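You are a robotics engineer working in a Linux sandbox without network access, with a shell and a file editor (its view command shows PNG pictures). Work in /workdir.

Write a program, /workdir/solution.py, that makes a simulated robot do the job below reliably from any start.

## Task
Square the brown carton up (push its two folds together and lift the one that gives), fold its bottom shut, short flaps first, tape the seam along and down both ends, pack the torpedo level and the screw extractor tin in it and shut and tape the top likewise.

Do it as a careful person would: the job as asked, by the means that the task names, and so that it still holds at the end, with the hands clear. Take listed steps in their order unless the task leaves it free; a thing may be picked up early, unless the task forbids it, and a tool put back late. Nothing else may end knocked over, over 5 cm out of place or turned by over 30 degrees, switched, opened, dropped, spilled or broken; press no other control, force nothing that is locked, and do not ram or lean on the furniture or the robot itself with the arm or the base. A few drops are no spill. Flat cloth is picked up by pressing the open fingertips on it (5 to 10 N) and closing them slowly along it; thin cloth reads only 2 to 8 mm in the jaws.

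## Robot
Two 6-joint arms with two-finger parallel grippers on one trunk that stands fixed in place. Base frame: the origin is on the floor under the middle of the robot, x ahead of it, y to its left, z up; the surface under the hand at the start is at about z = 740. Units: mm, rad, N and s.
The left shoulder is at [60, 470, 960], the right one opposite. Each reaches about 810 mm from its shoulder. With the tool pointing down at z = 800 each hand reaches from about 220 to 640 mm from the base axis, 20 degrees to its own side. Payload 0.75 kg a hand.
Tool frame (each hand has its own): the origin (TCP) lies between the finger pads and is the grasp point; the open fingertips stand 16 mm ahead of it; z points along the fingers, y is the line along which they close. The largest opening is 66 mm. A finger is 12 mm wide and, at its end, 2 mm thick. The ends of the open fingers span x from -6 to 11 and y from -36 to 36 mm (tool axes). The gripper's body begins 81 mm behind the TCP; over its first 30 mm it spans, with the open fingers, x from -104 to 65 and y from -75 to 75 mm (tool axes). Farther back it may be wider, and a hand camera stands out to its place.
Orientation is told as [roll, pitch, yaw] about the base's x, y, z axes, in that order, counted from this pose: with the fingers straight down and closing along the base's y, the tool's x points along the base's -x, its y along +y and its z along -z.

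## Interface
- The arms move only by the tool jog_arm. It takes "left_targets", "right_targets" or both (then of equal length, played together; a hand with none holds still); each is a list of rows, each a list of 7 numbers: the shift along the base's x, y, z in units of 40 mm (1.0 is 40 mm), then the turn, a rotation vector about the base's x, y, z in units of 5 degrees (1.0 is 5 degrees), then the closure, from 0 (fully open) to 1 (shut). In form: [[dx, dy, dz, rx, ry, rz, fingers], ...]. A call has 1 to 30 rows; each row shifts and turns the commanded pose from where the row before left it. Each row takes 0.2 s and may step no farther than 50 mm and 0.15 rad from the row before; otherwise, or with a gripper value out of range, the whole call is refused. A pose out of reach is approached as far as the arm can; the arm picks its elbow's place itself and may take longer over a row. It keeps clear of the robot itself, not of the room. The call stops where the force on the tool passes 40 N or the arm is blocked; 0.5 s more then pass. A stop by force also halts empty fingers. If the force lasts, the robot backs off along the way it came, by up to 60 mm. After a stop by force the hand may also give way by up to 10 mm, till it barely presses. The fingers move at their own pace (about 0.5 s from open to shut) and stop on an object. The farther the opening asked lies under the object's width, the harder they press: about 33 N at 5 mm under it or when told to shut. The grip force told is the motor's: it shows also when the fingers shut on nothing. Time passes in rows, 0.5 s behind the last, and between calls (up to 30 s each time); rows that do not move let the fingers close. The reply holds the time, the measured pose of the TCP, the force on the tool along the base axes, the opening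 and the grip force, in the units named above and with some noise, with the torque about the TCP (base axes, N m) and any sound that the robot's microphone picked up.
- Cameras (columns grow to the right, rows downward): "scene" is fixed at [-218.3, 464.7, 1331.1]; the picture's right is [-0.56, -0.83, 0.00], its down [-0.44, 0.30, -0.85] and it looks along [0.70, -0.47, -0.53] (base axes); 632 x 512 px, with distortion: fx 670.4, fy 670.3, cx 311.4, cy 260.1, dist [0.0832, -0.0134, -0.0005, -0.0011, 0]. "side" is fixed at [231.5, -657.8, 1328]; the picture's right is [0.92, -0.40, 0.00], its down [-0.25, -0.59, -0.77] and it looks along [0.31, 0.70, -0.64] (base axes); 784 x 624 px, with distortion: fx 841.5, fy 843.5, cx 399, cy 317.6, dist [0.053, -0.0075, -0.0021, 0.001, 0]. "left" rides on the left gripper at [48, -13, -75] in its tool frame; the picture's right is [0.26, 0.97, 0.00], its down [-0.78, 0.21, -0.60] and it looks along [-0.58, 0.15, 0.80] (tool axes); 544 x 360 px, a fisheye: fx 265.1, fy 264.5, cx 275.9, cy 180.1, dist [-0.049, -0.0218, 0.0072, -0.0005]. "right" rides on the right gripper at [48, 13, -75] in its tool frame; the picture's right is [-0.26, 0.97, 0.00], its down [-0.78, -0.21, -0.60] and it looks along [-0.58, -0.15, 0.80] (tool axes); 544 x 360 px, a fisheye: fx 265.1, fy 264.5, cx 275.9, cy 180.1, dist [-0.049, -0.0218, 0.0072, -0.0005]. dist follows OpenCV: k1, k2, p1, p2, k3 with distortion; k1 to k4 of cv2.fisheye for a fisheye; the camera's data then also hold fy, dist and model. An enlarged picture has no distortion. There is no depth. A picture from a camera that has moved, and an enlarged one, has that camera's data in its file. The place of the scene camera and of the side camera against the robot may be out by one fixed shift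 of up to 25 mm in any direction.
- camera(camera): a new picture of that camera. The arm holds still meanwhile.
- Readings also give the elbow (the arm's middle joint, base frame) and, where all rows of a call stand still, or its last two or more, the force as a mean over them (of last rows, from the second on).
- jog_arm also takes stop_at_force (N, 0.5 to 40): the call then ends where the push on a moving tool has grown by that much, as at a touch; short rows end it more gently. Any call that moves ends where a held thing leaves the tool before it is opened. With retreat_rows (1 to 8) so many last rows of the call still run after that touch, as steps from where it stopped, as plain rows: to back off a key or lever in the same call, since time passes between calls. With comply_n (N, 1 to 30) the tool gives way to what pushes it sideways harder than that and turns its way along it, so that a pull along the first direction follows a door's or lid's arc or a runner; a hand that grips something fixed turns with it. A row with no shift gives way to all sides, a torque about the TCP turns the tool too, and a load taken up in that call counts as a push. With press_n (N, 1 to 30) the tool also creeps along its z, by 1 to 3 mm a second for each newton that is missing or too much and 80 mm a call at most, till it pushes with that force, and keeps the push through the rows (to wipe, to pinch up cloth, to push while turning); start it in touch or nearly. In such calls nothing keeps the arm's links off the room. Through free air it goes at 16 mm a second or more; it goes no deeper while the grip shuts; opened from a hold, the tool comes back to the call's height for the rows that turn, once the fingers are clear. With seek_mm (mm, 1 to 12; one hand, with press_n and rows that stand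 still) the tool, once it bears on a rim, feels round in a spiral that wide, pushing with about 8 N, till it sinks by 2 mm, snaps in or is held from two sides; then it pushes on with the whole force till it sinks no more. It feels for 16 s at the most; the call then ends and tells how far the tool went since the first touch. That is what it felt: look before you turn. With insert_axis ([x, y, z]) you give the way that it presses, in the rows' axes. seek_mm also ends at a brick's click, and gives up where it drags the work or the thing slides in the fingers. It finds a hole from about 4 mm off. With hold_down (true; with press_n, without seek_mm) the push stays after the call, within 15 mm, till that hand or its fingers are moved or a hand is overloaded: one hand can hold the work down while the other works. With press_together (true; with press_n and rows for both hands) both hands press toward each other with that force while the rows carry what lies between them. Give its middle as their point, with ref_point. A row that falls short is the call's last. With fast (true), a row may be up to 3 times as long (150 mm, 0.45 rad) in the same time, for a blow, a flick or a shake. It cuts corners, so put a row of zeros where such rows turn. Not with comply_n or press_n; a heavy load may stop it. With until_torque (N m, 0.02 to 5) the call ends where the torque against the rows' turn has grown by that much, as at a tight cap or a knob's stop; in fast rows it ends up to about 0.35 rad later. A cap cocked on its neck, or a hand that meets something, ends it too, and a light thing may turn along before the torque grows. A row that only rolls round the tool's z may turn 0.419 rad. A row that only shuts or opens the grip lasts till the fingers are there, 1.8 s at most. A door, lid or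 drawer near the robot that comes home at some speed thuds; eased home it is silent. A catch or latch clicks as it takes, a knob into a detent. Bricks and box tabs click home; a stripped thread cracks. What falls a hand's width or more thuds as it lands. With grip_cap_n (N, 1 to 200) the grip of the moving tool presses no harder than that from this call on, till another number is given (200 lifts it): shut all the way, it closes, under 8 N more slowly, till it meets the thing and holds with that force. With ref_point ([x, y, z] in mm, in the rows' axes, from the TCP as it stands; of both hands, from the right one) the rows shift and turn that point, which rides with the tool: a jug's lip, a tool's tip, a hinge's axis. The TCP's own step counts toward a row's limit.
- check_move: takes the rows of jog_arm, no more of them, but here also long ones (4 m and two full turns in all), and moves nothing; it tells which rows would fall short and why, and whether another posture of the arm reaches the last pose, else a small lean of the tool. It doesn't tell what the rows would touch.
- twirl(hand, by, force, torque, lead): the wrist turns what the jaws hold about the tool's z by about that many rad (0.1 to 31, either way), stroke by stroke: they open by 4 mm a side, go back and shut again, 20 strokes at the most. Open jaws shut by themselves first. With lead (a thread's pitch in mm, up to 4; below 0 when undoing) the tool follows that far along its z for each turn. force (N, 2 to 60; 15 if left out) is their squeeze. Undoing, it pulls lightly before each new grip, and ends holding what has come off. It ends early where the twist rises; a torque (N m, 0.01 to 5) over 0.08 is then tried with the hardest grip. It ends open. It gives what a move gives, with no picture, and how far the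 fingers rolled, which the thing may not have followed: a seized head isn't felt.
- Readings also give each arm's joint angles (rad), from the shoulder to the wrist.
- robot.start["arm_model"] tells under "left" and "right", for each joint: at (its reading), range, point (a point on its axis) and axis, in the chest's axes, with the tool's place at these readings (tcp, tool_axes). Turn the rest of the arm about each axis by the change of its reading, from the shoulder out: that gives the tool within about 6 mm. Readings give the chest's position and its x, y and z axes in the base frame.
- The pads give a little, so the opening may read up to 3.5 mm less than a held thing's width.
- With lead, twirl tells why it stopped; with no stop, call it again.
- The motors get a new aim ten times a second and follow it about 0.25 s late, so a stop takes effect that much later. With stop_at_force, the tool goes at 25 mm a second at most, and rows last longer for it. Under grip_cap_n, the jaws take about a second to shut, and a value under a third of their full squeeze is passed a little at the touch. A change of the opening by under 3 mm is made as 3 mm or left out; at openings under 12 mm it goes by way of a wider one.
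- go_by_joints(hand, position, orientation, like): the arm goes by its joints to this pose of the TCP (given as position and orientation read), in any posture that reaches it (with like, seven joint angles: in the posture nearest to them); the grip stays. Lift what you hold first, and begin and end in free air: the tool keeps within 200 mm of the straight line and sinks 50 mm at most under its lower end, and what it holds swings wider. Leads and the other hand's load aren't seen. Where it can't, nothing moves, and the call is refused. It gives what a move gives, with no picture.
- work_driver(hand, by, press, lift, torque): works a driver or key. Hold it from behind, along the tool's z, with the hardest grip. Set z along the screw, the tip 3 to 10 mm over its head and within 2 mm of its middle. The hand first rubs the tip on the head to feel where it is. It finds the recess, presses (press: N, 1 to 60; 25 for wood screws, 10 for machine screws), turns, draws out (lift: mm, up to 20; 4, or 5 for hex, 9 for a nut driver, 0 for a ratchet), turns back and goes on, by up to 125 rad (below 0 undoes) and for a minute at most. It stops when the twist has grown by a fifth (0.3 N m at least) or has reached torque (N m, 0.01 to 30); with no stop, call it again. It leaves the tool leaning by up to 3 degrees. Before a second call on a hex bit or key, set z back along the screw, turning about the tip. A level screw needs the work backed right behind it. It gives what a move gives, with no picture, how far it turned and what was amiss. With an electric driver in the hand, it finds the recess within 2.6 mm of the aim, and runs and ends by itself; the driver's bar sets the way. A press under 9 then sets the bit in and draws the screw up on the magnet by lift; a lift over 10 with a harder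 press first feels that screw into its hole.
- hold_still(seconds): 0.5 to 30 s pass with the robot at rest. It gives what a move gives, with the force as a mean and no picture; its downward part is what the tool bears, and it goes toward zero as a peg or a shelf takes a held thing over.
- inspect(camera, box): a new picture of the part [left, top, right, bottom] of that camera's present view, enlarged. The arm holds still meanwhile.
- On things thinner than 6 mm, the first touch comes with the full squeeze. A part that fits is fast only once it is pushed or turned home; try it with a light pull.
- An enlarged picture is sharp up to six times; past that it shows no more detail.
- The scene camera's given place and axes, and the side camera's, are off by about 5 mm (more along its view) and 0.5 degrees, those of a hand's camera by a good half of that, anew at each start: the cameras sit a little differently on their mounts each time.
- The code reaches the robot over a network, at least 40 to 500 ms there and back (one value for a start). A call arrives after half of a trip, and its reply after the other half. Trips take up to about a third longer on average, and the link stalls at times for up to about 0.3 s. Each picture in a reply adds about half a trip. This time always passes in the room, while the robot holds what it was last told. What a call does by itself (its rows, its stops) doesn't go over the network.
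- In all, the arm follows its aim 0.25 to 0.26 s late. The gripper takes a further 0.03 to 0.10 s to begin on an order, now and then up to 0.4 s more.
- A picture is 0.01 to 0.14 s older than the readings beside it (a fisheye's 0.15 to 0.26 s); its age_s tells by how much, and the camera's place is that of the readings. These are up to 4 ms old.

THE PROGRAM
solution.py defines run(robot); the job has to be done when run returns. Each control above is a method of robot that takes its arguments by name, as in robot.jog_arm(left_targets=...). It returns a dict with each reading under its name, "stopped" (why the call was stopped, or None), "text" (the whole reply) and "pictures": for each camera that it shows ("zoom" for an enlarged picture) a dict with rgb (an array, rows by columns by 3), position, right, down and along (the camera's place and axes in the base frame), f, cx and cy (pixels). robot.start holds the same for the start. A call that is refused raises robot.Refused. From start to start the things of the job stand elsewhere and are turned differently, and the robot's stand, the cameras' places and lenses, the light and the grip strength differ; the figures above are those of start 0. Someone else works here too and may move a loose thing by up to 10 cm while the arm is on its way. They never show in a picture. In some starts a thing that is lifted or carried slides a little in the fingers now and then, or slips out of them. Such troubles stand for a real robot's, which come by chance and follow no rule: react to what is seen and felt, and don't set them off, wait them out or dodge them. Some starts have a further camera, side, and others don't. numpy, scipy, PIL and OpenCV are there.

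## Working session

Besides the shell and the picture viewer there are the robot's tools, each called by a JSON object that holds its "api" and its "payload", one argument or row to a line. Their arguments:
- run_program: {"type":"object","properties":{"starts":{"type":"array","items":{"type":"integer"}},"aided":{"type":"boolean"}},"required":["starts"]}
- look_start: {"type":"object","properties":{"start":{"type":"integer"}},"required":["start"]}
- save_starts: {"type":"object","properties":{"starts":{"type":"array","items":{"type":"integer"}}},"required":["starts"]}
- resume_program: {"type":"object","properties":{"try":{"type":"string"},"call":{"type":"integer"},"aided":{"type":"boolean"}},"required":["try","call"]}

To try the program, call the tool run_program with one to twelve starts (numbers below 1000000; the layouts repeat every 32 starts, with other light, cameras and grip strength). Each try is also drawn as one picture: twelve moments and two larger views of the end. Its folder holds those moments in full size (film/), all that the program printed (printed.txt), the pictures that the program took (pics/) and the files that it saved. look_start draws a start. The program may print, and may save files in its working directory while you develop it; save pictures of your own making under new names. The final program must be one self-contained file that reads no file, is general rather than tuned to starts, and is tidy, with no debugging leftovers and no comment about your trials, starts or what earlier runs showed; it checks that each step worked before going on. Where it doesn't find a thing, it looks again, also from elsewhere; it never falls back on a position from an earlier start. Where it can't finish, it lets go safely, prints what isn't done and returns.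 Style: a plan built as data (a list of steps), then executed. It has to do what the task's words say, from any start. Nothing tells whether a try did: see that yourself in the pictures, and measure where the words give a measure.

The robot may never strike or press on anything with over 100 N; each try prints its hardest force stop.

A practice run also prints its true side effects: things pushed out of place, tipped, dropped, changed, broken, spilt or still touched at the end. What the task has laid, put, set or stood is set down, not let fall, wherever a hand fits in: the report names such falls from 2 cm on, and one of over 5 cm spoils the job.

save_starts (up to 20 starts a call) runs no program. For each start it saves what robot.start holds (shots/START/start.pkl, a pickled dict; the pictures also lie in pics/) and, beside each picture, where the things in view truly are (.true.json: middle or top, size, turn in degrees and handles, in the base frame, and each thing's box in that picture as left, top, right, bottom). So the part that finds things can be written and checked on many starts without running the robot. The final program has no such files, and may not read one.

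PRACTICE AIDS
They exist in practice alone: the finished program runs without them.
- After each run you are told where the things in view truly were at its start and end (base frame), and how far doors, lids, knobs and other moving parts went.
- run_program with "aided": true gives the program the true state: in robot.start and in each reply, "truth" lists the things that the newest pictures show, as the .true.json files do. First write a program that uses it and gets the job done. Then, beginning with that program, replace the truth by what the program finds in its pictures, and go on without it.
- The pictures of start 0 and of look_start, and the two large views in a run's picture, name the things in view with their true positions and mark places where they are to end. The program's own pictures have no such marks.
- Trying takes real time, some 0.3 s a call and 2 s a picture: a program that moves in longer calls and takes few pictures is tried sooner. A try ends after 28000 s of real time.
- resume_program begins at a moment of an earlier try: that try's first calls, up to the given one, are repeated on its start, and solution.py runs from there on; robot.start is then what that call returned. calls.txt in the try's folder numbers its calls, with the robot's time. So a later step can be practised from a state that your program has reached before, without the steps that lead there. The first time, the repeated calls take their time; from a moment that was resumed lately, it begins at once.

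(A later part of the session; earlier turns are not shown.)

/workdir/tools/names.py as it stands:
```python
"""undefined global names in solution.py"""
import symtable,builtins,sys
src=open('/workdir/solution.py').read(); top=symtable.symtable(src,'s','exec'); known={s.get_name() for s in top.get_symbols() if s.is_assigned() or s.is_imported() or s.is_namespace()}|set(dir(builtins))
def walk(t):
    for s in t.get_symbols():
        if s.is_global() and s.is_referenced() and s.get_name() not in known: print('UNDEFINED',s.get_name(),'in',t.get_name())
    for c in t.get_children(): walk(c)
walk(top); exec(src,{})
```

```bash
cd /workdir && cat src/c_things.py && cat src/z_dev.py && cat mk.sh
```

```text
# ---------------------------------------------------------------- the scene

# x, y, z, dip, slew and roll of the poses from which the hands look at the table
LOOKOUTS = {
    "left": [(360, 90, 940, 60, 30, -50), (420, 130, 910, 100, 0, -90), (470, 330, 920, 40, 20, -90),
             (340, 40, 1000, 50, -40, -20), (440, 10, 980, 20, 0, 50), (350, 240, 940, 20, -20, 60), (420, 260, 1000, 90, 0, 0)],
    "right": [(360, -170, 980, 80, 20, -30), (420, -150, 910, 40, 0, -50), (400, -270, 900, 100, -40, 80),
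              (320, -250, 920, 50, -10, 60), (360, -440, 980, 20, 20, -60), (360, -450, 970, 30, -20, -90), (460, -520, 980, 90, 0, 0)],
}
SEARCH_PLACES = {"left": [(380, 330), (380, 170), (300, 90), (440, 420), (300, 460)],
                 "right": [(340, -540), (360, -400), (420, -640), (300, -660), (330, -300)]}
Load = namedtuple("Load", "thing taken_at")


def close_to(pose, other, shift, angle):
    return norm(place(pose) - place(other)) < shift and abs(wrap(heading(pose) - heading(other), 180)) < angle


class Job(Arms):
    """The arms, with what is known of the carton and of the loose things."""

    def __init__(self, robot):
        super().__init__(robot)
        self.carton, self.height, self.skew, self.flaps = None, LYING, FLAT, UP
        self.things = {}  # the last sighting of each
        self.load = {hand: None for hand in HANDS}
        self.gun_place = None  # where the tape gun lay at first
        self.tapings = Counter()  # by the carton's height

    def rim(self):
        return self.carton @ at(z=self.height)

    def holds(self, hand):
        return self.load[hand] is not None and self.width(hand) > 12

    def see_carton(self, views):
        """Bring what is known of the carton up to date. Tells whether the views show it."""
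        def shape(values):
            return placed_carton(self.height, *values)

        def fitted(guess):
            return fit(views, shape, guess, [20, 20, 6, 8 if self.height == LYING else 3, 10, 10, 10, 10], BROWN, inner=0.3)

        here = [*place(self.carton)[:2], heading(self.carton)]
        found = fitted([*here, self.skew, *self.flaps])
        if found.share < 0.6:
            if self.height == LYING:
                forms = [(skew, *UP) for skew in (FLAT, 60, 30, 0)]
            else:
                forms = [(0, *flaps) for flaps in (UP, SHORT_DOWN, (50, 90, 0, 74), (50, 90, 50, 74), SHUT)]
            found = max([found] + [fitted(rummage(views, shape, [*here, *form])) for form in forms], key=merit)
        if found.share < 0.45:
            return False
        self.carton, self.skew, self.flaps = at(*found.values[:2], TABLE) @ rz(found.values[2]), found.values[3], found.values[4:]
        return True

    def look(self, targets):
        """Find the carton from the poses that targets() gives for its place, and again if it stood elsewhere."""
        for _ in range(3):
            before = self.carton
            self.swing(targets(), grip={hand: 0 for hand in targets()})
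            require(self.see_carton([self.view(hand) for hand in targets()]), "the carton is not to be seen")
            if close_to(self.carton, before, 35, 15):
                return

    def spot(self, thing):
        """Look for a thing from where its hand is, then from elsewhere. Tells whether it lies where it was thought to."""
        hand, before = thing.hand, self.things.get(thing.name)
        seen, elsewhere = find([self.view(hand)], thing), list(SEARCH_PLACES[hand])
        while seen is None and elsewhere:
            self.rise(hand, 1040)
            self.travel(hand, at(*elsewhere.pop(0), 1040) @ ry(20) @ DOWN, grip={hand: 0})
            seen = find([self.view(hand)], thing)
        require(seen is not None, f"the {thing.name} is nowhere to be seen")
        self.things[thing.name] = seen
        return before is not None and len(elsewhere) == len(SEARCH_PLACES[hand]) and close_to(seen.pose, before.pose, 15, 12)

    def rise(self, hand, height):
        if self.aim[hand][2, 3] < height - 5:
            self.move({hand: at(z=height - self.aim[hand][2, 3]) @ self.aim[hand]})


def lookout(hand, x, y, z, dip, slew, roll):
    return at(x, y, z) @ rz(SIDE[hand] * slew) @ rx(SIDE[hand] * (dip - 90)) @ rz(roll) @ DOWN


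def survey(job):
    """Find the flat carton and, with it as a target, the errors of both arms; then find the loose things."""
    views = []
    for i in range(len(LOOKOUTS["left"])):
        job.swing({hand: lookout(hand, *LOOKOUTS[hand][i]) for hand in HANDS})
        views += job.views()
    x, y, yaw, _ = search(views, BROWN, (274, 410), 10, range(-48, 49, 3))
    guess = [*carry(at(x, y) @ rz(yaw), [0, WIDTH / 2, 0])[:2], yaw]
    for hand in HANDS:
        guess += [*np.zeros(6), *mount_error([view for view in views if view.hand == hand]), 0, 0, 0]

    def cameras(values):
        return [view.corrected(values[3:].reshape(2, 12)[HANDS.index(view.hand)]) for view in views]

    found = fit(views, lambda values: placed_carton(LYING, *values[:3], FLAT), guess,
                [40, 40, 10] + 2 * [1, 1, 1, 2.5, 2.5, 2.5, 0.7, 0.7, 0.7, 0.3, 0.3, 0.3], BROWN, cameras,
                loose=[0.7] * 3 + [0.15] * 3, reaches=(40, 28, 18, 12, 8, 5, 3, 3))
    require(found.share > 0.7, "the pictures of the flat carton don't agree")
    job.errors = dict(zip(HANDS, found.values[3:].reshape(2, 12)))
    job.aim = {hand: job.pose(hand) for hand in HANDS}
    job.carton = at(*found.values[:2], TABLE) @ rz(found.values[2])
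    for view in views:
        view.pose = view.corrected(job.errors[view.hand])
    job.things = {thing.name: find(views, thing) for thing in (LEVEL, TIN, GUN)}


def all_found(job):
    for thing in (LEVEL, TIN, GUN):
        if job.things[thing.name] is None:
            job.spot(thing)
    return all(job.things.values())


# ---------------------------------------------------------------- loose things

# Poses of the hand in a thing's frame: to look from, to pause at, to grip at, and as it is once the fingers have shut.
Grasp = namedtuple("Grasp", "look pause grip held")
HAND_CORNERS = np.array([[-104, 0, -81], [65, 0, -81], [0, 75, -81], [0, -75, -81]])
HANDLE = at(-186, 32, -1)  # where the tape gun is gripped, in its frame
GUN_STAND = at(470, -595, TABLE) @ rz(12) @ at(186, -32)  # where the right arm can take the gun as taping needs it
CLEAR_Y = 290.0  # the carton and the hands need the table up to here
PARKING = [at(x, y, TABLE) for y in (335, 405) for x in range(540, 339, -20)]


def first_grasp(thing, pose, options):
    """The first grasp that the thing's hand reaches, or None; options are (tilt along it, cant across it, shift)."""
    turns = sorted((0, 180), key=lambda angle: abs(wrap(heading(pose) + angle + 25 * SIDE[thing.hand])))
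    for (tilt, cant, shift), half_turn in product(options, turns):
        point = rz(half_turn) @ at(shift, 0, 24 + abs(cant) / 3)
        grip = point @ rx(cant) @ ry(tilt) @ DOWN
        if carry(grip, HAND_CORNERS)[:, 2].min() > 15 and comfortable(thing.hand, pose @ grip):
            return Grasp(at(z=40) @ grip @ at(z=-90), at(z=20) @ grip @ at(z=-30), grip, point @ ry(tilt) @ DOWN)
    return None


def from_above(thing, pose):
    return first_grasp(thing, pose, [(0, 0, 0)])


def leaning(thing, pose):
    options = product(range(-45, 46, 5), range(-28, 29, 7), np.linspace(-1, 1, 5) * (thing.length / 2 - 28))
    return first_grasp(thing, pose, sorted(options, key=lambda option: np.abs(option) @ [1, 4, 0.7]))


def by_handle(thing, pose):
    grip = at(z=29) @ HANDLE @ DOWN
    return Grasp(at(z=150) @ grip, at(z=50) @ grip, grip, grip)


def take(job, thing, way):
    """Grip a thing; way(thing, pose) gives the grasp, which is returned."""
    def planned():
        pose, form = job.things[thing.name]
        grasp = way(thing, pose)
        require(grasp is not None, f"the {thing.name} can't be gripped where it lies")
        return pose, form, grasp

    hand = thing.hand
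    for _ in range(4):
        pose, _, grasp = planned()
        job.travel(hand, pose @ grasp.look, grip={hand: 0})
        if not job.spot(thing):
            job.rise(hand, 900)
            continue
        pose, form, grasp = planned()
        job.swing({hand: pose @ grasp.pause})
        job.settle({hand: pose @ grasp.pause})
        seen, found = refine([job.view(hand)], thing, job.things[thing.name])
        if found.share < 0.35 or not close_to(seen.pose @ grasp.grip, pose @ grasp.grip, 14, 6):
            continue
        job.move({hand: pose @ grasp.grip}, step=10, grip={hand: closure(form.width + 30)})
        require(norm(place(job.pose(hand)) - place(pose @ grasp.grip)) < 10, f"the fingers did not get round the {thing.name}")
        job.settle({hand: pose @ grasp.grip}, within=4)
        job.fingers(hand, 0)
        require(abs(job.width(hand) - form.width) < 7, f"the fingers missed the {thing.name}")
        job.load[hand] = Load(thing, job.pose(hand))
        return grasp
    raise Trouble(f"the {thing.name} is not found twice in one place")


def release(job, hand, room=20):
    thing = job.load[hand].thing
    require(job.holds(hand), f"the {thing.name} slipped out of the fingers")
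    job.load[hand] = None
    job.fingers(hand, job.width(hand) + room)


def bring(job, thing, grasp, goal, lift):
    """Carry the gripped thing low over the table, set it down at the goal and go up to look at it."""
    hand, (pose, form) = thing.hand, job.things[thing.name]
    job.move({hand: [at(z=lift) @ pose @ grasp.grip, at(z=lift) @ goal @ grasp.held]}, step=20)
    job.move({hand: at(z=-3) @ goal @ grasp.held}, step=10)
    release(job, hand)
    job.things[thing.name] = Sighting(goal, form)
    job.move({hand: at(z=130) @ job.aim[hand]})
    job.swing({hand: goal @ grasp.look}, grip={hand: 0})


def put_back(job, hand):
    """Set what the hand holds down where it was taken."""
    thing, taken_at = job.load[hand] or (None, None)
    if thing is not None:
        job.travel(hand, at(z=75 if thing is GUN else 210) @ taken_at, high=thing is GUN)
        job.move({hand: at(z=25) @ taken_at}, step=15)
        job.move({hand: at(z=-3) @ taken_at}, step=8, touch=True)
        release(job, hand, room=40)
        job.move({hand: at(z=75) @ taken_at}, step=15, grip={hand: 0}, rest=1)


def spine(thing, pose):
    return carry(pose, np.linspace([-thing.length / 2, 0, 0], [thing.length / 2, 0, 0], 9))


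def gap(job, thing, pose):
    """The room between a thing at this pose and the other one that goes into the carton."""
    other = TIN if thing.name == LEVEL.name else LEVEL
    width, beside = job.things[thing.name].form.width, job.things[other.name]
    return np.linalg.norm(spine(thing, pose)[:, None] - spine(other, beside.pose), axis=2).min() - (width + beside.form.width) / 2


def out_of_the_way(job, thing):
    pose, form = job.things[thing.name]
    return spine(thing, pose)[:, 1].min() - form.width / 2 > CLEAR_Y and gap(job, thing, pose) > 15 and from_above(thing, pose) is not None


def first_goal(job, thing, grasp, goals):
    """The first goal with room for the gripped thing to which the hand can carry it."""
    start = job.things[thing.name].pose @ grasp.grip
    for goal in goals:
        if gap(job, thing, goal) > 30 and all(comfortable(thing.hand, blend(start, goal @ grasp.held, part)) for part in np.linspace(0.3, 1, 8)):
            return goal
    raise Trouble(f"there is no room for the {thing.name}")


def take_from_above(job, thing):
    """Grip a thing with the left hand upright; a far one is first drawn near by whichever hand gets at it."""
    for _ in range(3):
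        if from_above(thing, job.things[thing.name].pose) is not None:
            break
        far = thing if leaning(thing, job.things[thing.name].pose) else thing._replace(hand="right")
        grasp, pose = take(job, far, leaning), job.things[thing.name].pose
        shifts = sorted(product(range(-210, 1, 15), range(0, 211, 15)),
                        key=lambda shift: norm(shift) + 4 * max(0, stretch("left", at(*shift, 24) @ pose @ DOWN) - 555))
        bring(job, far, grasp, first_goal(job, far, grasp, [at(*shift) @ pose for shift in shifts]), lift=40)
        job.spot(far)
        if far.hand == "right":
            job.swing({"right": HOME["right"]})
    return take(job, thing, from_above)


def park(job, thing):
    """Put a thing that goes into the carton out of the carton's way."""
    if out_of_the_way(job, thing):
        job.travel("left", at(z=154) @ job.things[thing.name].pose @ DOWN, grip={"left": 0})
        return
    grasp = take_from_above(job, thing)
    turns = sorted((0, 180), key=lambda angle: abs(wrap(angle - heading(job.things[thing.name].pose))))
    bring(job, thing, grasp, first_goal(job, thing, grasp, [spot @ rz(angle) for spot in PARKING for angle in turns]), lift=45)


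def parked(job, thing):
    job.spot(thing)
    return out_of_the_way(job, thing)


def shift_gun(job, goal):
    """Slide the tape gun to the goal, or to where it lay at first."""
    grasp = take(job, GUN, by_handle)
    if job.gun_place is None:
        job.gun_place = job.things[GUN.name].pose
    bring(job, GUN, grasp, job.gun_place if goal is None else goal, lift=12)


def gun_lies(job, goal):
    job.spot(GUN)
    return close_to(job.things[GUN.name].pose, job.gun_place if goal is None else goal, 25, 7)


# ================= dev only
import builtins, time, pickle, base64, sys, traceback
from scipy.optimize import least_squares
np.set_printoptions(precision=2, suppress=True, linewidth=200)
def print(*a,**k):
    with open('log.txt','a') as f: builtins.print(*a,**k,file=f)
def I(v): return '('+' '.join('%d'%round(x) for x in v)+')'
STEPFUNS={f.__name__ for s in PLAN for f in (s.do,s.worked)}|{'take','bring','put_back','release','clamp','gun_in_hand'}
def where():
    f=sys._getframe(2); o=[]
    while f:
        if f.f_code.co_name in STEPFUNS: o.append('%s:%d'%(f.f_code.co_name,f.f_lineno-f.f_code.co_firstlineno))
        f=f.f_back
    return '/'.join(o[::-1])
def flat_truth(T):
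    L=[(n,q) for n,q in (('front bottom flap',(-93.5,0)),('front top flap',(93.5,0)),('back bottom flap',(-93.5,-169.9)),('back top flap',(93.5,-169.9)),('brown carton',(0,0)),('back wall',(0,-169.9)),('left wall',(0,35.1)),('right wall',(0,-205)),('left top flap',(89.8,35.1)),('left bottom flap',(-89.8,35.1)),('right top flap',(89.8,-205)),('right bottom flap',(-89.8,-205))) if n in T]
    P=np.array([T[n]['centre'][:2] for n,q in L]); Q=np.array([q for n,q in L])
    return least_squares(lambda p:(Q@rz(p[2])[:2,:2].T+p[:2]-P).ravel(),[400,-100,0]).x
THINGS={T.name:T for T in (LEVEL,TIN,GUN)}
KEEP=('aim','lead','push','grip','point','errors','carton','height','skew','flaps','gun_place','mem','index','cams','heard','tapings')
class Proxy:
    def __init__(s,r): s.r=r; s.start=r.start; s.Refused=r.Refused; s.calls=CALL
    def jog_arm(s,**k): s.calls+=1; return s.r.jog_arm(**k)
    def camera(s,**k): s.calls+=1; s.last=s.r.camera(**k); return s.last
class Dev(Job):
    def __init__(s,robot):
        super().__init__(Proxy(robot)); s.t0=time.time(); s.T={}; s.ALL={}; s.mem=np.eye(4); s.index=0; s.warn={}; s.cams=list(robot.start.get('pictures',[])); s.aided='truth' in robot.start; s.last=None; s.troubles=0
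        if STATE: s.restore(pickle.loads(base64.b64decode(STATE)))
    def restore(s,d):
        s.__dict__.update(d); s.things={n:t and Sighting(t[0],THINGS[n].forms[t[1]]) for n,t in s.things.items()}; s.load={h:l and Load(THINGS[l[0]],l[1]) for h,l in s.load.items()}
    def state(s):
        d={k:v for k,v in s.__dict__.items() if k in KEEP}
        d['things']={n:t and (t.pose,[i for i,f in enumerate(THINGS[n].forms) if f is t.form][0]) for n,t in s.things.items()}; d['load']={h:l and (l.thing.name,l.taken_at) for h,l in s.load.items()}
        return d
    def dump(s):
        with open('state.txt','a') as f: f.write('%d %s\n'%(s.robot.calls,base64.b64encode(pickle.dumps(s.state())).decode()))
    def rows(s,h,beats):
        Q=np.array([joints_for(h,p,s.joints(h)[4]) for p in [s.aim[h]]+[b[0] for b in beats]]); far=max(stretch(h,b[0]) for b in beats)-REACH
        if far>2: s.warn[h+' beyond']=round(far)
        q=min(Q,key=slack)
        if slack(q)<0.03: s.warn[h+' limit']=I(np.degrees(q))
        if np.abs(np.diff(Q,axis=0)).max()>0.5: s.warn[h+' jump']=I(np.degrees(Q[0]))+I(np.degrees(Q[-1]))
        return super().rows(h,beats)
    def move(s,paths,**kw):
        w=where()
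        try: super().move(paths,**kw)
        finally:
            o='m %s #%d'%(w,s.robot.calls)
            for h,p in paths.items():
                d,r=between(p[-1] if isinstance(p,list) else p,s.pose(h))
                o+=' | %s%s e%s%s F%s w%.0f'%(h[0],I(place(s.pose(h))),I(d),I(np.degrees(r)) if norm(r)>0.05 else '',I(s.reply[h+'_force']),s.width(h))
            ex=[l for l in s.reply['text'].split('\n') if l and not l.startswith(('time_s','left_','right_','chest','left joints','right joints','stops so far'))]
            print(o+''.join(' TEXT '+l[:110] for l in ex)+(' WARN %s'%s.warn if s.warn else '')); s.warn={}
        if s.aided and any(n in w for n in LOOK): s.outside()
    def truth(s,r): s.T={t['name'].replace('brown carton ','').replace('red ',''):t for t in r.get('truth',[])}; s.ALL.update(s.T)
    def outside(s,c='side'):
        r=s.robot.camera(camera=c if c in s.cams else 'scene'); s.truth(r); s.st()
    def view(s,h):
        v=super().view(h); s.truth(s.robot.last)
        with open('views.pkl','ab') as f: pickle.dump(dict(call=s.robot.calls,where=where(),hand=h,pic={k:x for k,x in s.robot.last['pictures'][h].items() if k!='rgb'},joints=v.joints,state=s.state(),T=s.T,poses={k:s.pose(k) for k in HANDS}),f)
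        return v
    def true_carton(s):
        T=s.T
        if s.height==LYING:
            if s.skew>80 and 'back wall' in T: p=flat_truth(T); return s.mem@at(*p[:2],TABLE)@rz(p[2])
            if 'brown carton' in T: c=T['brown carton']; return s.mem@at(*c['centre'][:2],TABLE)@rz(c['yaw']+90)
        elif 'left wall' in T and 'right wall' in T:
            l=np.array(T['left wall']['centre']); r=np.array(T['right wall']['centre']); d=(l-r)*np.sign((l-r)@s.carton[:3,1])
            return s.mem@at(*((l+r)/2)[:2],TABLE)@rz(np.degrees(np.arctan2(-d[0],d[1])))
    def true_gun(s):
        g=s.T.get('tape gun')
        if not g or not s.load['right']: return None
        c=carry(s.mem,g['centre']); d=carry(s.mem,g['handles'][0])-c; N=s.pose('right')@inv(on_handle(50))
        def pose(r): P=turn(r)@N; P[:3,3]=c-P[:3,:3]@[-141.5,50.5,0]; return P
        def res(r): P=pose(r); return [*(P[:3,:3]@[-93.9,-17.7,0]-d),np.degrees(np.arccos(P[2,2]))-g['tilt'],*(r*5)]
        return pose(least_squares(res,np.zeros(3)).x)
    def st(s):
        T=s.T
        if not T or s.carton is None: return
        P=s.true_carton(); w=T.get('left wall') or T.get('right wall'); c=T.get('brown carton')
        o='   true '+('%s %.0f'%(I(place(P)[:2]),heading(P)) if P is not None else '?')+(' z%d tilt %d'%(c['centre'][2],c['tilt']) if c else '')+' wall %s'%(w and round(w['now']))
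        for e in ('bottom','top'): o+=' %s '%e+' '.join('%d'%round(T[f'{n} {e} flap']['now']) if f'{n} {e} flap' in T else '?' for n in ('left','right','front','back'))
        G=s.true_gun()
        if G is not None and G[2,3]>800:
            D=inv(s.pose('right')@inv(on_handle(50)))@G; Q=inv((s.carton if P is None else P)@at(z=s.height+6))@G
            o+=' | inhand %s%s roller %s lean %.0f side %.0f steer %.0f'%(I(place(D)),I(np.degrees(between(np.eye(4),D)[1])),I(place(Q)),np.degrees(np.arctan2(-Q[1,0],-Q[2,0])),np.degrees(np.arcsin(-Q[2,2])),np.degrees(np.arcsin(Q[1,2])))
        print(o+' #%d'%s.robot.calls)
    def see_carton(s,views):
        FITS.clear(); ok=super().see_carton(views); f=max(FITS,key=merit)
        print('  see %s %s share %.2f %s n %d%s'%(where(),I(f.values),f.share,f.shares,f.count,' RUMMAGED %.2f'%FITS[0].share if len(FITS)>1 else '')); s.st(); return ok
FITS=[]; _fit=fit; _find=find; _refine=refine; _inhand=gun_in_hand; JOB=None
def fit(*a,**k):
    f=_fit(*a,**k); FITS.append(f)
    if len(f.values)>20: print('  cal %s share %.2f min %.2f'%(f.values[:3],f.share,f.shares.min()))
    return f
def versus(thing,got):
    t=JOB.T.get(thing.name)
    if got is None or t is None: return 'found %s in view %s'%(got is not None,t is not None)
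    D=inv(JOB.mem@at(*t['centre'][:2],TABLE)@rz(t['yaw'])@(at(141.5,-50.5) if thing is GUN else at()))@got.pose
    return 'err %s %.1f tilt %s'%(I(place(D)[:2]),wrap(heading(D),180),t['tilt'])
def find(views,thing):
    if len(views)>2 and JOB.ALL: p=flat_truth(JOB.ALL); JOB.mem=JOB.carton@inv(at(*p[:2],TABLE)@rz(p[2])); JOB.T=JOB.ALL
    FITS.clear(); got=_find(views,thing)
    print('  find',thing.name[-5:],got and '%s %.0f w%d'%(I(place(got.pose)[:2]),heading(got.pose),got.form.width),['%.2f/%d'%(f.share,f.count) for f in FITS],versus(thing,got)); return got
def refine(views,thing,rough):
    got,f=_refine(views,thing,rough)
    if sys._getframe(1).f_code.co_name=='take': print('  again',thing.name[-5:],I(f.values),'%.2f/%d'%(f.share,f.count),versus(thing,got))
    return got,f
def gun_in_hand(job):
    FITS.clear(); held=_inhand(job); f=max(FITS,key=merit); D=on_handle(50)@inv(held)
    print('  gun %s %.2f/%d -> inhand %s%s'%(I(f.values),f.share,f.count,I(place(D)),I(np.degrees(between(np.eye(4),D)[1])))); job.st(); return held
_shows=tape_shows
def tape_shows(view,rim,strip):
    r=_shows(view,rim,strip); print('  tape',view.hand,''.join('#' if x else '.' for x in r)); return r
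class Halt(BaseException): pass
def traced(i,step):
    def do(job,*a):
        job.index=i; job.dump()
        if i>=STOP: raise Halt
        print('STEP %d %s t=%.0f/%.0f'%(i,step.what,job.reply['time_s'],time.time()-job.t0)); return watch(step.do,job,a)
    def worked(job,*a):
        ok=watch(step.worked,job,a)
        if not ok: job.troubles+=1; print('CHECK FAILED')
        if job.aided and (not ok or i in PEEK): job.outside()
        if job.troubles>MAXTROUBLE: raise Halt
        return ok
    def watch(f,job,a):
        try: return f(job,*a)
        except Trouble as e:
            job.troubles+=1; print('TROUBLE',str(e)[:120]); job.outside()
            if job.troubles>MAXTROUBLE: raise Halt
            raise
    return step._replace(do=do,worked=worked)
def run(robot):
    global JOB
    JOB=Dev(robot); PLAN[:]=[traced(i,s) for i,s in enumerate(PLAN)]
    try: execute(JOB,JOB.index)
    except Halt: print('HALT')
    except Exception: print('CRASH',traceback.format_exc()[-900:])
    print('END t=%.0f/%.0f troubles %d'%(JOB.reply['time_s'],time.time()-JOB.t0,JOB.troubles))
#!/bin/bash
# usage: [R=run_start S=step] [LOOK="'tape',"] [PEEK=3,4] [STOP=n] [MT=n] mk.sh [extra.py]   (S: resume where that step first begins; prints the call)
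cd /workdir
python3 - "$@" <<'PY'
import glob,os,sys,pickle,base64
E=os.environ.get; S=''; CALL=0
if E('R'):
    d=sorted(glob.glob(f"runs/{E('R')}*"))[-1]
    L=[l.split() for l in open(d+'/state.txt')]; L=[l for l in L if pickle.loads(base64.b64decode(l[1]))['index']==int(E('S'))][int(E('K','0'))]
    S=L[1]; CALL=L[0]; print('resume',d,'call',CALL)
src=''.join(open(f).read() for f in sorted(glob.glob('src/[a-y]_*.py')))
open('final.py','w').write(src)
open('solution.py','w').write(src+open('src/z_dev.py').read()+f"CALL={CALL}\nSTATE='{S}'\nLOOK=[{E('LOOK','')}]\nPEEK=[{E('PEEK','')}]\nSTOP={E('STOP','99')}\nMAXTROUBLE={E('MT','3')}\n"+''.join(open(f).read() for f in sys.argv[1:]))
PY
python3 tools/names.py; date
```

```bash
cd /workdir && cat src/d_carton.py && cat tools/tx.py && cat tools/tl2.sh logs.sh tools/ctx.sh; ls; ls tries 2>/dev/null | tail -30
```

```text
# ---------------------------------------------------------------- squaring

SQUARING = at(400, -85, TABLE)
STANDING = at(400, -20, TABLE)
PACKING = at(385, -5, TABLE)
TAPING = {ON_FLAPS: at(385, -115, TABLE) @ rz(60), ON_BOTTOM: at(402, -115, TABLE) @ rz(60)}
PATCH = at(0, -95, 14) @ DOWN @ TIPS  # the right hand's fingertips on the flat carton


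def look_from_above(job):
    job.look(lambda: {"right": at(-20, 0, 200 + WIDTH * cosd(job.skew) / 2) @ job.carton @ PATCH, "left": HOME["left"]})


def lies_ready(job):
    look_from_above(job)
    return close_to(job.carton, SQUARING, 20, 9) or job.skew < 75


def slide_flat(job):
    """Slide the flat carton, under the fingertips, to where both hands reach its folds."""
    hand, down = "right", {"right": np.array([0, 0, -7.0])}
    if lies_ready(job):
        return
    job.move({hand: at(z=25) @ job.carton @ PATCH})
    job.move({hand: [job.carton @ PATCH] * 3}, step=10, push=down)
    job.move({hand: [blend(job.carton, SQUARING, part) @ PATCH for part in (0.25, 0.5, 0.75, 1)]}, step=10, push=down)
    job.carton = SQUARING
    job.move({hand: at(z=40) @ job.aim[hand]}, step=15)


def square(job):
    """Push the two folds together, lift the one that gives, and bend the walls past square so that they stay."""
    flat, opened = job.carton, 0 if job.skew > 80 else 90 - job.skew

    def stop(y, z):
        """The left hand's shut fingers at the left fold."""
        return flat @ at(0, y, z) @ rx(-45) @ DOWN @ TIPS

    def fold(angle):
        return flat @ at(-22, -110 - WIDTH * cosd(angle) - CARD * sind(angle) ** 2, CARD + WIDTH * sind(angle))

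    def behind(angle, press, lean=0, tilt=25):
        """One finger of the right hand stands behind the right fold, the other hovers over the carton."""
        return (fold(angle) @ at(0, press * cosd(angle), -1 - 7 * min(1, angle / 30) - press * sind(angle) / 2)
                @ rx(lean * max(0, 1 - angle / 50)) @ ry(-tilt) @ rz(-45) @ DOWN @ at(-9.7, 33) @ TIPS)

    def on_top(angle):
        return fold(angle) @ at(46, 47, CARD) @ ry(3) @ rz(-45) @ DOWN @ at(-9.7, -33) @ TIPS

    def apart():
        return norm(carry(job.pose("left"), [0, 0, 16]) - carry(job.pose("right"), [9.7, -33, 16]))

    def gives(lean, press):
        """Whether the folds come nearer as the right one is lifted; if not, the carton only tilts and is laid down again."""
        above = {"left": stop(145, 50), "right": at(z=50) @ behind(opened, -30, lean)}
        job.swing(above, grip={"left": 1, "right": 0})
        job.settle(above)
        job.move({"left": stop(145, -2), "right": behind(opened, -30, lean)}, step=12, touch=True)
        floor = carry(inv(flat) @ job.pose("left"), [0, 0, 16])[2] - 4
        job.move({"left": [stop(130, floor)] * 2, "right": [behind(opened, depth, lean) for depth in (-15, press - 3)]}, step=6, touch=True)
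        before, lifts = apart(), [(opened + 1, press), (opened + 5, press), (opened + 10, press), (opened + 20, 16), (opened + 30, 15)]
        if opened < 30:
            job.move({"right": [behind(angle, depth, lean) for angle, depth in lifts]}, step=10, touch=True)
            print("  APART %.1f %.1f" % (before, apart() - before))
            if apart() > before - 7:
                job.move({"right": [behind(angle, 8, lean) for angle, _ in lifts[::-1]] + [behind(opened, -30, lean)]}, step=10)
                return False
        job.move({"right": [behind(angle, 12, lean) for angle in np.linspace(opened + 30 * (opened < 30), 95, 14)[1:]]}, step=10, touch=True)
        return True

    require(gives(-2, 21) or gives(0, 24) or gives(-5, 24), "the right fold does not give")
    job.skew = 0
    job.move({"right": [behind(96, 0, tilt=13)]}, step=6, push={"right": np.array([0, 0, -11.0])})
    job.move({"right": on_top(98)}, step=6, push={"right": np.array([0, 0, -11.0])})
    job.move({"left": [stop(150, 20), stop(230, 130), stop(280, 230)]}, step=15)
    job.move({"right": [on_top(angle) for angle in range(100, 136, 5)]}, step=10, push={"right": np.array([0, 0, -6.0])})
    job.move({"right": [on_top(angle) for angle in range(130, 89, -5)] + [at(z=40) @ on_top(90)]}, step=12)


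# ---------------------------------------------------------------- turning and short flaps


def fork(hand, frame, x, z, dip, depth, roll=0, width=66):
    """A hand at its end of the carton: the lower fingertip lies at x and z on the end wall, `depth` inside it."""
    side = SIDE[hand]
    return frame @ at(x, side * (123.5 - depth), z) @ ry(roll) @ rx(side * (dip - 90)) @ DOWN @ at(y=-side * width / 2) @ TIPS


def forks(*stop):
    return {hand: fork(hand, *stop) for hand in HANDS}


def pads(frame, dip, depth):
    """Both fingertips of each hand side by side on its end wall."""
    return {hand: frame @ at(0, SIDE[hand] * (123.5 - depth)) @ rx(SIDE[hand] * (dip - 90)) @ rz(90 * SIDE[hand]) @ DOWN @ at(-2) @ TIPS
            for hand in HANDS}


def through(*pairs):
    """The two hands' paths through these pairs of poses."""
    return {hand: [pair[hand] for pair in pairs] for hand in HANDS}


def squeeze(frame, force=14):
    return {hand: -SIDE[hand] * force * frame[:3, 1] for hand in HANDS}


def clamped(job):
    """Whether the hands squeeze and the carton holds them apart."""
    aimed, apart = (norm(place(poses("left")) - place(poses("right"))) for poses in (job.aim.get, job.pose))
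    return job.push["left"].any() and abs(apart - aimed) < 14


def clamp(job, frame, targets, force=14):
    job.move(targets, step=8, touch=True)
    job.press(squeeze(frame, force))
    require(clamped(job), "the carton is not between the hands")


def look_from_sides(job):
    job.look(lambda: forks(job.carton, 0, 215, 35, -90))


def look_from_ends(job):
    job.look(lambda: forks(job.rim(), 0, 80, 66, -25))


def is_square(job):
    look_from_sides(job)
    return abs(job.skew) < 20


def stand(job):
    """Clamp the lying carton by its end walls and stand it up, with its bottom flaps on top."""
    if job.height != LYING:
        return
    require(is_square(job), "the carton is not square")
    lying, upright = job.carton @ at(0, -WIDTH / 2 * sind(job.skew), 88), STANDING @ at(z=136) @ ry(90)
    high = [at(z=925 - frame[2, 3]) @ frame for frame in (lying, upright)]
    job.move(forks(lying, -30, 0, 0, -25))
    job.settle(forks(lying, -30, 0, 0, -25))
    clamp(job, lying, forks(lying, -30, 0, 0, 2))
    job.move(forks(high[0], -30, 0, 0, 2), step=15, push=squeeze(lying))
    job.move(through(*[forks(blend(*high, part), -30, 0, 0, 2) for part in np.linspace(0, 1, 16)[1:]]), push=squeeze(STANDING))
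    job.carton, job.height, job.skew, job.flaps = STANDING, ON_FLAPS, 0, UP
    job.move(forks(upright, -30, 0, 0, 2), step=10, push=squeeze(STANDING))
    job.move(through(*[forks(job.rim(), 0, -17, -10, 2, roll) for roll in range(90, -1, -15)]), push=squeeze(STANDING))


def stands(job):
    if not clamped(job):
        look_from_sides(job)
    return job.height == ON_FLAPS


def short_flaps(job):
    """Lever both short flaps in with the upper fingers and crease them, the right one most, so that they stay down."""
    if not clamped(job):
        look_from_sides(job)
        job.move(through(forks(job.rim(), 0, 20, 15, -50), forks(job.rim(), 0, -17, 0, -25)))
        job.settle(forks(job.rim(), 0, -17, 0, -25))
        clamp(job, job.carton, forks(job.rim(), 0, -17, 0, 2))
    rim = job.rim()

    def deep(depth):
        return {"left": fork("left", rim, 0, -55, 68, depth) @ rz(-20), "right": fork("right", rim, 0, -48, 78, depth, width=25) @ rz(20)}

    job.move(through(*[forks(rim, 0, -17, dip, 2) for dip in range(0, 67, 11)]), push=squeeze(rim))
    job.flaps = SHORT_DOWN
    job.move(through(*[forks(rim, 0, -17, 66, -10)] * 3), step=8)
    job.move(deep(-7), step=8, touch=True)
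    job.move(deep(3), step=5, touch=True)
    with suppress(Trouble):  # the robot ends this call when the creased flap slips out of the pinch
        job.fingers("right", 25, touch=True)
    job.fingers("right", 66, touch=True)
    job.move(deep(-7), step=5, touch=True)
    job.move(through(forks(rim, 0, -14, 66, -8), forks(rim, 0, 30, 66, -14)), step=10)


def short_flaps_down(job):
    look_from_ends(job)
    return min(job.flaps[1], job.flaps[3]) > 40


def swivel(job, goal):
    """Clamp the end walls and slide the carton to the goal."""
    if stands_at(job, goal):
        return
    start, end = job.rim(), goal @ at(z=job.height)
    job.move(through(forks(start, 0, 30, 66, -14), forks(start, 0, -14, 66, -12)), step=12)
    clamp(job, start, forks(start, 0, -14, 66, 2), 12)
    for parts in np.linspace(0, 1, 13)[1:].reshape(3, 4):
        frames = [blend(start, end, part) for part in parts]
        job.move(through(*[forks(frame, 0, -11, 66, 2) for frame in frames]), step=15, push=squeeze(frames[-1], 12))
        job.carton = frames[-1] @ at(z=-job.height)
    job.move(through(*[forks(end, 0, -14, 66, 2)] * 2), push=squeeze(end, 12))
    job.move(forks(end, 0, -14, 66, -10), step=6)
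    job.move(forks(end, 0, 56, 75, -20), step=12)


def stands_at(job, goal):
    look_from_ends(job)
    return close_to(job.carton, goal, 22, 8)


def turn_over(job):
    """Lift the carton by its end walls and set it down on its taped bottom."""
    if job.height == ON_BOTTOM:
        return
    job.move(forks(job.rim(), 0, 40, 66, -80))
    job.move(pads(job.carton @ at(z=170), 15, -70), rest=1)
    require(job.see_carton(job.views()), "the carton is not to be seen")
    start, end = job.carton @ at(z=120), PACKING @ at(z=69) @ ry(-180)
    job.move(pads(start, 8, -20), step=15)
    job.settle(pads(start, 8, -20))
    clamp(job, start, pads(start, 8, 0))
    job.move(pads(at(z=52) @ start, 3, 0), step=12, push=squeeze(start))
    frames = [blend(job.carton, PACKING, part) @ at(z=172 - 45 * max(0, 2 * part - 1) ** 2) @ ry(-180 * part) for part in np.linspace(0, 1, 31)]
    job.move(through(*[pads(frame, 0, 0) for frame in frames[1:]]), push=squeeze(PACKING))
    job.carton, job.height, job.flaps = PACKING, ON_BOTTOM, UP
    job.move(through(pads(at(z=25) @ end, -8, 0), pads(at(z=-3) @ end, -12, 0)), step=8, push=squeeze(PACKING))
    job.move(through(pads(end, -12, -10), pads(end, -12, -15)), step=6)
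    job.move(through(pads(at(z=30) @ end, -25, -40), pads(at(z=145) @ end, -35, -80)))


def stands_open(job):
    look_from_sides(job)
    return job.height == ON_BOTTOM and np.abs(job.flaps).max() < 20


# ---------------------------------------------------------------- packing


def over_floor(job, side, y, z, cant=0, tilt=0):
    """The left hand in or over the carton: its body only just fits between the long flaps, so the fingers cant aside."""
    return job.carton @ at(0, y, z + 96) @ ry(-side * cant) @ at(z=-96) @ rx(-tilt) @ rz(-90) @ DOWN


def pack(job, thing, side):
    """Set a thing on the carton's floor, along the near (-1) or the far (1) wall."""
    hand = "left"
    if packed(job, thing, side):
        return
    job.move({hand: over_floor(job, side, 200, 240, 0, 6)})
    take_from_above(job, thing)
    width = job.width(hand)
    job.move({hand: at(z=210) @ job.aim[hand]}, step=20)
    job.swing({hand: over_floor(job, side, 12, 238, 0, 6)})
    job.move({hand: over_floor(job, side, 12, 140, 8, 3)}, step=15)
    job.settle({hand: over_floor(job, side, 12, 140, 8, 3)})
    job.move({hand: [over_floor(job, side, 16, z, cant) for z, cant in ((80, 12), (50, 16), (27 + width / 7, 16))]}, step=10)
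    release(job, hand, room=10)
    job.move({hand: [over_floor(job, side, 16, 80, 12), over_floor(job, side, 16, 140, 8, 3), over_floor(job, side, 16, 225, 0, 6)]}, step=15)


def packed(job, thing, side):
    job.look(lambda: {"left": over_floor(job, side, 60, 240, 0, 6), "right": fork("right", job.carton, 0, 215, 35, -90)})
    view = job.view("left")
    floor = np.array(list(product(np.arange(-80, 81, CELL), np.arange(-116, 117, CELL), [20])))
    area = (view.sample(view.mask(thing.colour), view.pixels(carry(job.carton, floor)), 0.0) > 0).sum() * CELL ** 2
    return area > 0.25 * thing.mark[0] * thing.mark[1]
import glob,re,sys
for f in sorted(glob.glob('/workdir/runs/%s_*/log.txt'%sys.argv[1])):
    L=open(f).read().split('\n'); out=[]
    for a,b in zip(L,L[1:]):
        m=re.search(r'roller \((-?\d+) (-?\d+) (-?\d+)\)',b)
        if m and a.startswith('m tape') and '| r(' in a:
            x,y,z=map(int,m.groups())
            if (131<=abs(y)<=141 and z<5) or (abs(y)<145 and z<15): out.append('%d@%d,%d%s'%(x,y,z,'*' if 'rip' in a else ''))
        if a.startswith('  tape '): out.append(a.split()[-1])
        if a.startswith('STEP') and 'tape the' in a: out.append('\n   ')
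    print(f.split('/')[-2],' '.join(out))
# tl2.sh run_start nth : the nth taping, one line a move
awk -v n=$2 '/^STEP (11|21)/{c++} /^STEP (12|22)/{if(c==n) exit} c==n' /workdir/runs/$1/log.txt | grep -E "^m|true|TROU|CRASH|gun" | sed -E 's/tilt 90 wall.*top [0-9? -]*//; s/^m [a-z_:0-9\/]* ?#[0-9]+ \| //; s/ w2[0-9]//; s/TEXT //; s/ z8[0-9]+ \|//; s/ #[0-9]+$//' | awk '/^   true/{sub(/^ +true/,""); print " " $0; next}{printf "%s",$0}' | grep -v "^l" | cut -c1-180 | tail -${N:-40}
#!/bin/bash
# logs of all starts of the last call; G: grep, X: exclude, N: tail, W: width, K: run, Z: start
cd /workdir; date; K=${K:-$(ls runs | sort -V | tail -1 | cut -d_ -f1)}
for R in runs/${K}_start${Z:-*}; do echo "== $R"; cat $R/printed.txt $(find $R -name log.txt) | grep -vE "${X:-zzzz}" | grep -E "${G:-.}" | cut -c1-${W:-190} | tail -${N:-70}; done
# ctx.sh run_start pattern before [after] [nth]
cd /workdir; grep -E -m${5:-1} -B${3:-8} -A${4:-1} "$2" runs/$1/log.txt | tail -$((${3:-8}+${4:-1}+1)) | sed -E 's/tilt 90 wall [0-9]+//; s/; the commanded.*//' | cut -c1-${W:-200}
__pycache__
dev
final.py
last.sh
logs.sh
mk.sh
old
pics
runs
shots
solution.py
src
start0
tools
view
```

```bash
cd /workdir && ls old dev runs/077_start5 runs/076* | head -60; python3 tools/tx.py 076; python3 tools/tx.py 075; python3 tools/tx.py 074; python3 tools/tx.py 077
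```

```text
dev:
aid.py
base.py
c1.py
core.py
e1.py
m.py
mot.py
s1.py
s2.py
s3.py
s4.py
s5.py
sight.py
t1.py
x1.py
x2.py
x3.py
x4.py
x5.py
x6.py
x7.py
x8.py

old:
dev1
e1.py
e2.py
e3.py
e4.py
e5.py
e6.py

runs/076_start10:
calls.txt
film
film.png
log.txt
pics
printed.txt
solution.py
state.txt
views.pkl

runs/076_start19:
calls.txt
film
film.png
log.txt
pics
printed.txt
solution.py
state.txt
views.pkl

runs/076_start3:
calls.txt
film
film.png
log.txt
076_start10 
076_start19 
076_start3 
076_start5 
075_start5 
074_start5 
077_start10 
    2@-136,-68 4@-136,-18* -3@-97,11* -3@23,11* -2@136,-4* -8@95,11 -20@69,12* -26@138,-23* -34@140,-60 ..########## ####.####### #.. ### 
    7@-135,-67 14@-135,-18* 6@-93,11* 7@19,12* 4@135,1* -1@92,11 -10@66,13* -26@141,-19* -35@144,-48 .########### ############ #.. ### 
    -10@-135,-74 -3@-137,-25* -7@-113,14 -10@-95,12* -7@20,12* 2@130,2* -5@94,9 -11@71,9* -3@132,2 -53@140,-1 -59@138,4 ..########## ############ #.. ###
077_start14 
    -3@-136,-68 7@-134,-7* -8@-90,12* 1@26,12* -6@143,-6* -11@99,10* -20@72,14* -26@138,-20 -37@139,-69 ..########## ####.####### ... ### 
    2@-136,-68 12@-135,-8* -3@-90,11* 2@24,12* 1@143,-8* -4@128,7 -48@143,-43 -47@144,-38 ..########## #####.###### ... ###
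077_start23 
    -1@-142,-58 -8@-137,-73 2@-137,-11* -3@-84,12* -8@31,12* -15@143,0 -20@100,10 -40@74,13 -38@139,-24 -46@140,-71 ..#########. #####.#####. ... ### 
    2@-136,-74 9@-136,-11* 0@-87,11* 1@29,11* 3@140,0* -2@96,11* -17@70,14* -30@141,-25* -42@143,-65 ..########## ############ #.. ### 
    -15@-137,-68 -4@-136,-6* -14@-85,12* -11@29,12 -14@142,1* -17@99,11 -35@74,14 -22@139,-21 -30@138,-69 ..########## #####.###### #.. ###
077_start24 
    -5@-142,-60 -5@-137,-69 0@-134,-8* -11@-85,11* -4@28,12* -6@141,-1* -8@97,11* -20@73,14* -21@138,-19 -29@139,-70 ..########## ############ ... ### 
    4@-133,-67 16@-131,-3* 1@-90,12* 9@29,12* 5@138,-1* 1@94,11* -13@68,14* -18@142,-27* -52@142,-60 .########### ####.####### ##. ### 
    -13@-131,-65 -2@-131,-6* -15@-84,11 -9@26,10 -12@137,2* -21@99,8 -31@73,11* -40@144,-25* -55@141,-62 ..########## ####.####### ##. ### 
    -2@-131,-71 5@-131,-22* -4@-84,11* -4@31,12* -7@137,0* -12@97,9 -23@71,11* -34@143,-27* -49@139,-64 .########### ####.####### ##. ###
077_start26 
    -4@-136,-67 6@-134,-17* -3@-92,11* -5@22,11* -7@137,-6* -8@94,10* -17@69,13* -15@137,-28* -26@140,-80 .########### ####.####### ##. ### 
    3@-136,-64 17@-136,-13* 7@-96,11* 4@16,12* 2@133,1* 0@89,11* -11@66,13* -24@138,-26* -35@140,-68 ..########## ####.####### ##. ### 
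    -9@-136,-71 -3@-135,-20* -14@-94,11* -6@20,11* -9@130,4* -16@91,10 -23@67,11 -39@138,-28 -47@139,-72 .########### ####.####### ##. ### 
    -2@-137,-75 7@-134,-25* -1@-113,14 -6@-96,12* 3@16,12* -5@138,-8* -8@92,10* -17@67,12* -27@140,-28* -37@142,-72 .########### ####.####### ##. ###
077_start27 
    -8@-136,-67 3@-135,-3* -9@-91,11* -9@29,12* -6@138,-4* -11@97,11* -12@137,-25* -19@138,-76
077_start3 
    -2@-135,-72 4@-135,-22* -5@-108,13 -4@-89,12* 2@23,12*
077_start5 
    -9@-135,-72 -3@-135,-23* -4@-94,11* -5@26,12* -11@137,-7* -10@93,11* -23@69,13* -26@138,-25* -32@139,-69 ############ #####.###### #.. ### 
    6@-136,-71 15@-137,-24* 5@-90,12* 7@22,11* 3@138,-6* 0@89,11* -8@66,11* 3@143,-8* -16@137,-25* -27@138,-68 .########### #####.###### ##. ### 
    -6@-135,-70 1@-136,-20* -14@-95,12* -15@20,11 -15@137,-4* -17@95,10 -22@71,13* -2@137,-19* -11@137,-68* ############ ####.####### ### ### 
    -1@-136,-27* -4@-110,13 -9@-96,11* -5@17,10* -4@126,6* -12@90,10* -13@70,12* -15@136,-18* ############ ##.#.####### #.# ### 
    9@-135,-30* 11@-107,12 5@-97,10* 4@10,10* 6@125,8* -1@89,9* -9@66,11* 1@144,-9* -7@138,-27* ############ ####.####### ### ###
```

```bash
cd /workdir && for r in 072_start4 073_start5 074_start5 075_start5 076_start3; do echo "== $r"; f=$(ls runs/$r*/solution.py 2>/dev/null); [ -n "$f" ] && awk '/^def tape\(job\)/,/^def tape_cut/' $f | tail -28; done; ls runs | sort -V | tail -40 | tr '\n' ' '; python3 tools/tx.py 073;  python3 tools/tx.py 072
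```

```text
== 072_start4
        return top @ at(x, y, z) @ ry(50) @ rz(180) @ DOWN @ TIPS

    job.travel(hand, gun(-165, 45, 5), high=True)
    require(job.holds(hand), "the tape gun slipped out of the fingers")
    held = gun_in_hand(job)
    job.point[hand] = place(inv(held))
    job.move({hand: [gun(-165, 10, 0), gun(-160, -52, -5)]}, step=15)
    job.heard.clear()
    end_wall(-1, -52, -10, -5)
    roll([(-135, 30, -5)], 13, 3, step=5)
    job.move({hand: gun(-104, 26, -5)}, step=5)
    roll([(-104, 12, -5)] * 2, 0, -15, step=5)
    roll([(-90, 12, -5), (0, 12, -10)], 3, -15)
    job.move({"left": [at(z=30) @ job.aim["left"], at(*top[:3, :3] @ [20, 60, 60]) @ job.aim["left"]]})
    job.swing({"left": aside(90, 50, 50)})
    job.move({"left": [aside(66, 40, 15), aside(62, 40, 0)]}, step=10, touch=True)
    job.press({"left": downward(17)})
    roll([(60, 12, 0), (100, 12, 30), (115, 12, 57), (126, 12, 57)], 3, -15)
    job.move({hand: [gun(134, 14, 57), gun(152, 12, 57)]}, step=5)
    end_wall(1, -4, -46, 58)
    roll([(135, -50, 45), (137, -50, 33)], -8)
    job.move({hand: [gun(165, -50, 35), gun(180, 45, 30), gun(195, 70, 30)]}, step=15)
    job.point[hand] = np.zeros(3)
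    job.move({"left": at(z=60) @ job.aim["left"]}, step=15)
    job.swing({"left": HOME["left"]})


def tape_cut(job):
== 073_start5
== 074_start5
        return top @ at(x, y, z) @ ry(50) @ rz(180) @ DOWN @ TIPS

    job.travel(hand, gun(-165, 45, 5), high=True)
    require(job.holds(hand), "the tape gun slipped out of the fingers")
    held = gun_in_hand(job)
    job.point[hand] = place(inv(held))
    job.move({hand: [gun(-165, 10, 0), gun(-160, -52, -5)]}, step=15)
    job.heard.clear()
    end_wall(-1, -52, -10, -5)
    roll([(-135, 30, -5)], 13, 3, step=5)
    job.move({hand: gun(-104, 26, -5)}, step=5)
    roll([(-104, 12, -5)] * 2, 0, -15, step=5)
    roll([(-90, 12, -5), (0, 12, -10)], 3, -15)
    job.move({"left": [at(z=30) @ job.aim["left"], at(*top[:3, :3] @ [20, 60, 60]) @ job.aim["left"]]})
    job.swing({"left": aside(90, 50, 50)})
    job.move({"left": [aside(66, 40, 15), aside(62, 40, 0)]}, step=10, touch=True)
    job.press({"left": downward(17)})
    roll([(60, 12, 0), (100, 12, 30), (115, 12, 57), (126, 12, 57)], 3, -15)
    job.move({hand: [gun(134, 14, 57), gun(152, 12, 57)]}, step=5)
    end_wall(1, -4, -58, 58)
    roll([(135, -58, 45), (137, -55, 33)], -10)
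    job.move({hand: [gun(165, -55, 35), gun(180, 45, 30), gun(195, 70, 30)]}, step=15)
    job.point[hand] = np.zeros(3)
    job.move({"left": at(z=60) @ job.aim["left"]}, step=15)
    job.swing({"left": HOME["left"]})


def tape_cut(job):
== 075_start5
        return top @ at(x, y, z) @ ry(50) @ rz(180) @ DOWN @ TIPS

    job.travel(hand, gun(-165, 45, 5), high=True)
    require(job.holds(hand), "the tape gun slipped out of the fingers")
    held = gun_in_hand(job)
    job.point[hand] = place(inv(held))
    job.move({hand: [gun(-165, 10, 0), gun(-160, -52, -5)]}, step=15)
    job.heard.clear()
    end_wall(-1, -52, -10, -5)
    roll([(-135, 30, -5)], 13, 3, step=5)
    job.move({hand: gun(-104, 26, -5)}, step=5)
    roll([(-104, 12, -5)] * 2, 0, -15, step=5)
    roll([(-90, 12, -5), (0, 12, -10)], 3, -15)
    job.move({"left": [at(z=30) @ job.aim["left"], at(*top[:3, :3] @ [20, 60, 60]) @ job.aim["left"]]})
    job.swing({"left": aside(90, 50, 50)})
    job.move({"left": [aside(66, 40, 15), aside(62, 40, 0)]}, step=10, touch=True)
    job.press({"left": downward(17)})
    roll([(60, 12, 0), (100, 12, 30), (115, 12, 57), (126, 12, 57)], 3, -15)
    job.move({hand: [gun(134, 14, 57), gun(152, 12, 57)]}, step=5)
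    end_wall(1, -4, -58, 58)
    roll([(135, -58, 45), (137, -55, 33)], -10)
    job.move({hand: [gun(165, -55, 35), gun(180, 45, 30), gun(195, 70, 30)]}, step=15)
    job.point[hand] = np.zeros(3)
    job.move({"left": at(z=60) @ job.aim["left"]}, step=15)
    job.swing({"left": HOME["left"]})


def tape_cut(job):
== 076_start3
        return top @ at(x, y, z) @ ry(50) @ rz(180) @ DOWN @ TIPS

    job.travel(hand, gun(-165, 45, 5), high=True)
    require(job.holds(hand), "the tape gun slipped out of the fingers")
    held = gun_in_hand(job)
    job.point[hand] = place(inv(held))
    job.move({hand: [gun(-165, 10, 0), gun(-160, -52, -5)]}, step=15)
    job.heard.clear()
    end_wall(-1, -52, -10, -5)
    roll([(-135, 30, -5)], 13, 3, step=5)
    job.move({hand: gun(-104, 26, -5)}, step=5)
    roll([(-104, 12, -5)] * 2, 0, -15, step=5)
    roll([(-90, 12, -5), (0, 12, -10)], 3, -15)
    job.move({"left": [at(z=30) @ job.aim["left"], at(*top[:3, :3] @ [20, 60, 60]) @ job.aim["left"]]})
    job.swing({"left": aside(90, 50, 50)})
    job.move({"left": [aside(66, 40, 15), aside(62, 40, 0)]}, step=10, touch=True)
    job.press({"left": downward(17)})
    roll([(60, 12, 0), (100, 12, 30), (115, 12, 57), (126, 12, 57)], 3, -15)
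    job.move({hand: [gun(134, 14, 57), gun(152, 12, 57)]}, step=5)
    end_wall(1, -4, -58, 58)
    roll([(135, -58, 45), (137, -55, 33)], -10)
    job.move({hand: [gun(165, -55, 35), gun(180, 45, 30), gun(195, 70, 30)]}, step=15)
    job.point[hand] = np.zeros(3)
    job.move({"left": at(z=60) @ job.aim["left"]}, step=15)
    job.swing({"left": HOME["left"]})


def tape_cut(job):
065_start19 065_start23 065_start26 066_start0 066_start19 066_start23 066_start26 067_start0 068_start0 069_start0 070_start0 071_start1 071_start2 071_start3 071_start4 071_start5 071_start6 072_start4 072_start5 072_start8 072_start9 072_start10 072_start12 072_start14 072_start16 073_start14 074_start5 075_start5 076_start3 076_start5 076_start10 076_start19 077_start3 077_start5 077_start10 077_start14 077_start23 077_start24 077_start26 077_start27 073_start14 
    -2@-143,-60 -1@-136,-71 4@-137,-12* -5@-90,12* -7@29,11* -14@142,-4 -15@135,-28 -22@136,-85 -16@136,-22 -23@138,-78 ..########## ############ ... ###
072_start10 
    .########### ####.####### ##. ### 
    .########### ####.####### ##. ### 
    .########### ############ ##. ###
072_start12 
    #.########## #####.###### ### ### 
    ############ ###.#.###### ### ###
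072_start14 
    .########### ####.####### ##. ### 
    ..########## ####.####### ##. ### 
    ..########## ####.####### ##. ### 
    
    .########### ####.####### ##. ###
072_start16 
    ############ #####.###### ##. ### 
    .########### #####.###### ### ### 
    ############ ##.#..###### ### ###
072_start4 
    .########### ####.####### ##. ### 
    .########### ############ ### ### 
    ############ ##.#.####### ### ###
072_start5 
072_start8 
    ..########## ####.####### ### ### 
    ############ ############ #.# ### 
    ############ ####.####### ### ###
072_start9 
    ############ ############ ### ### 
    ############ ###.######## ### ###
```

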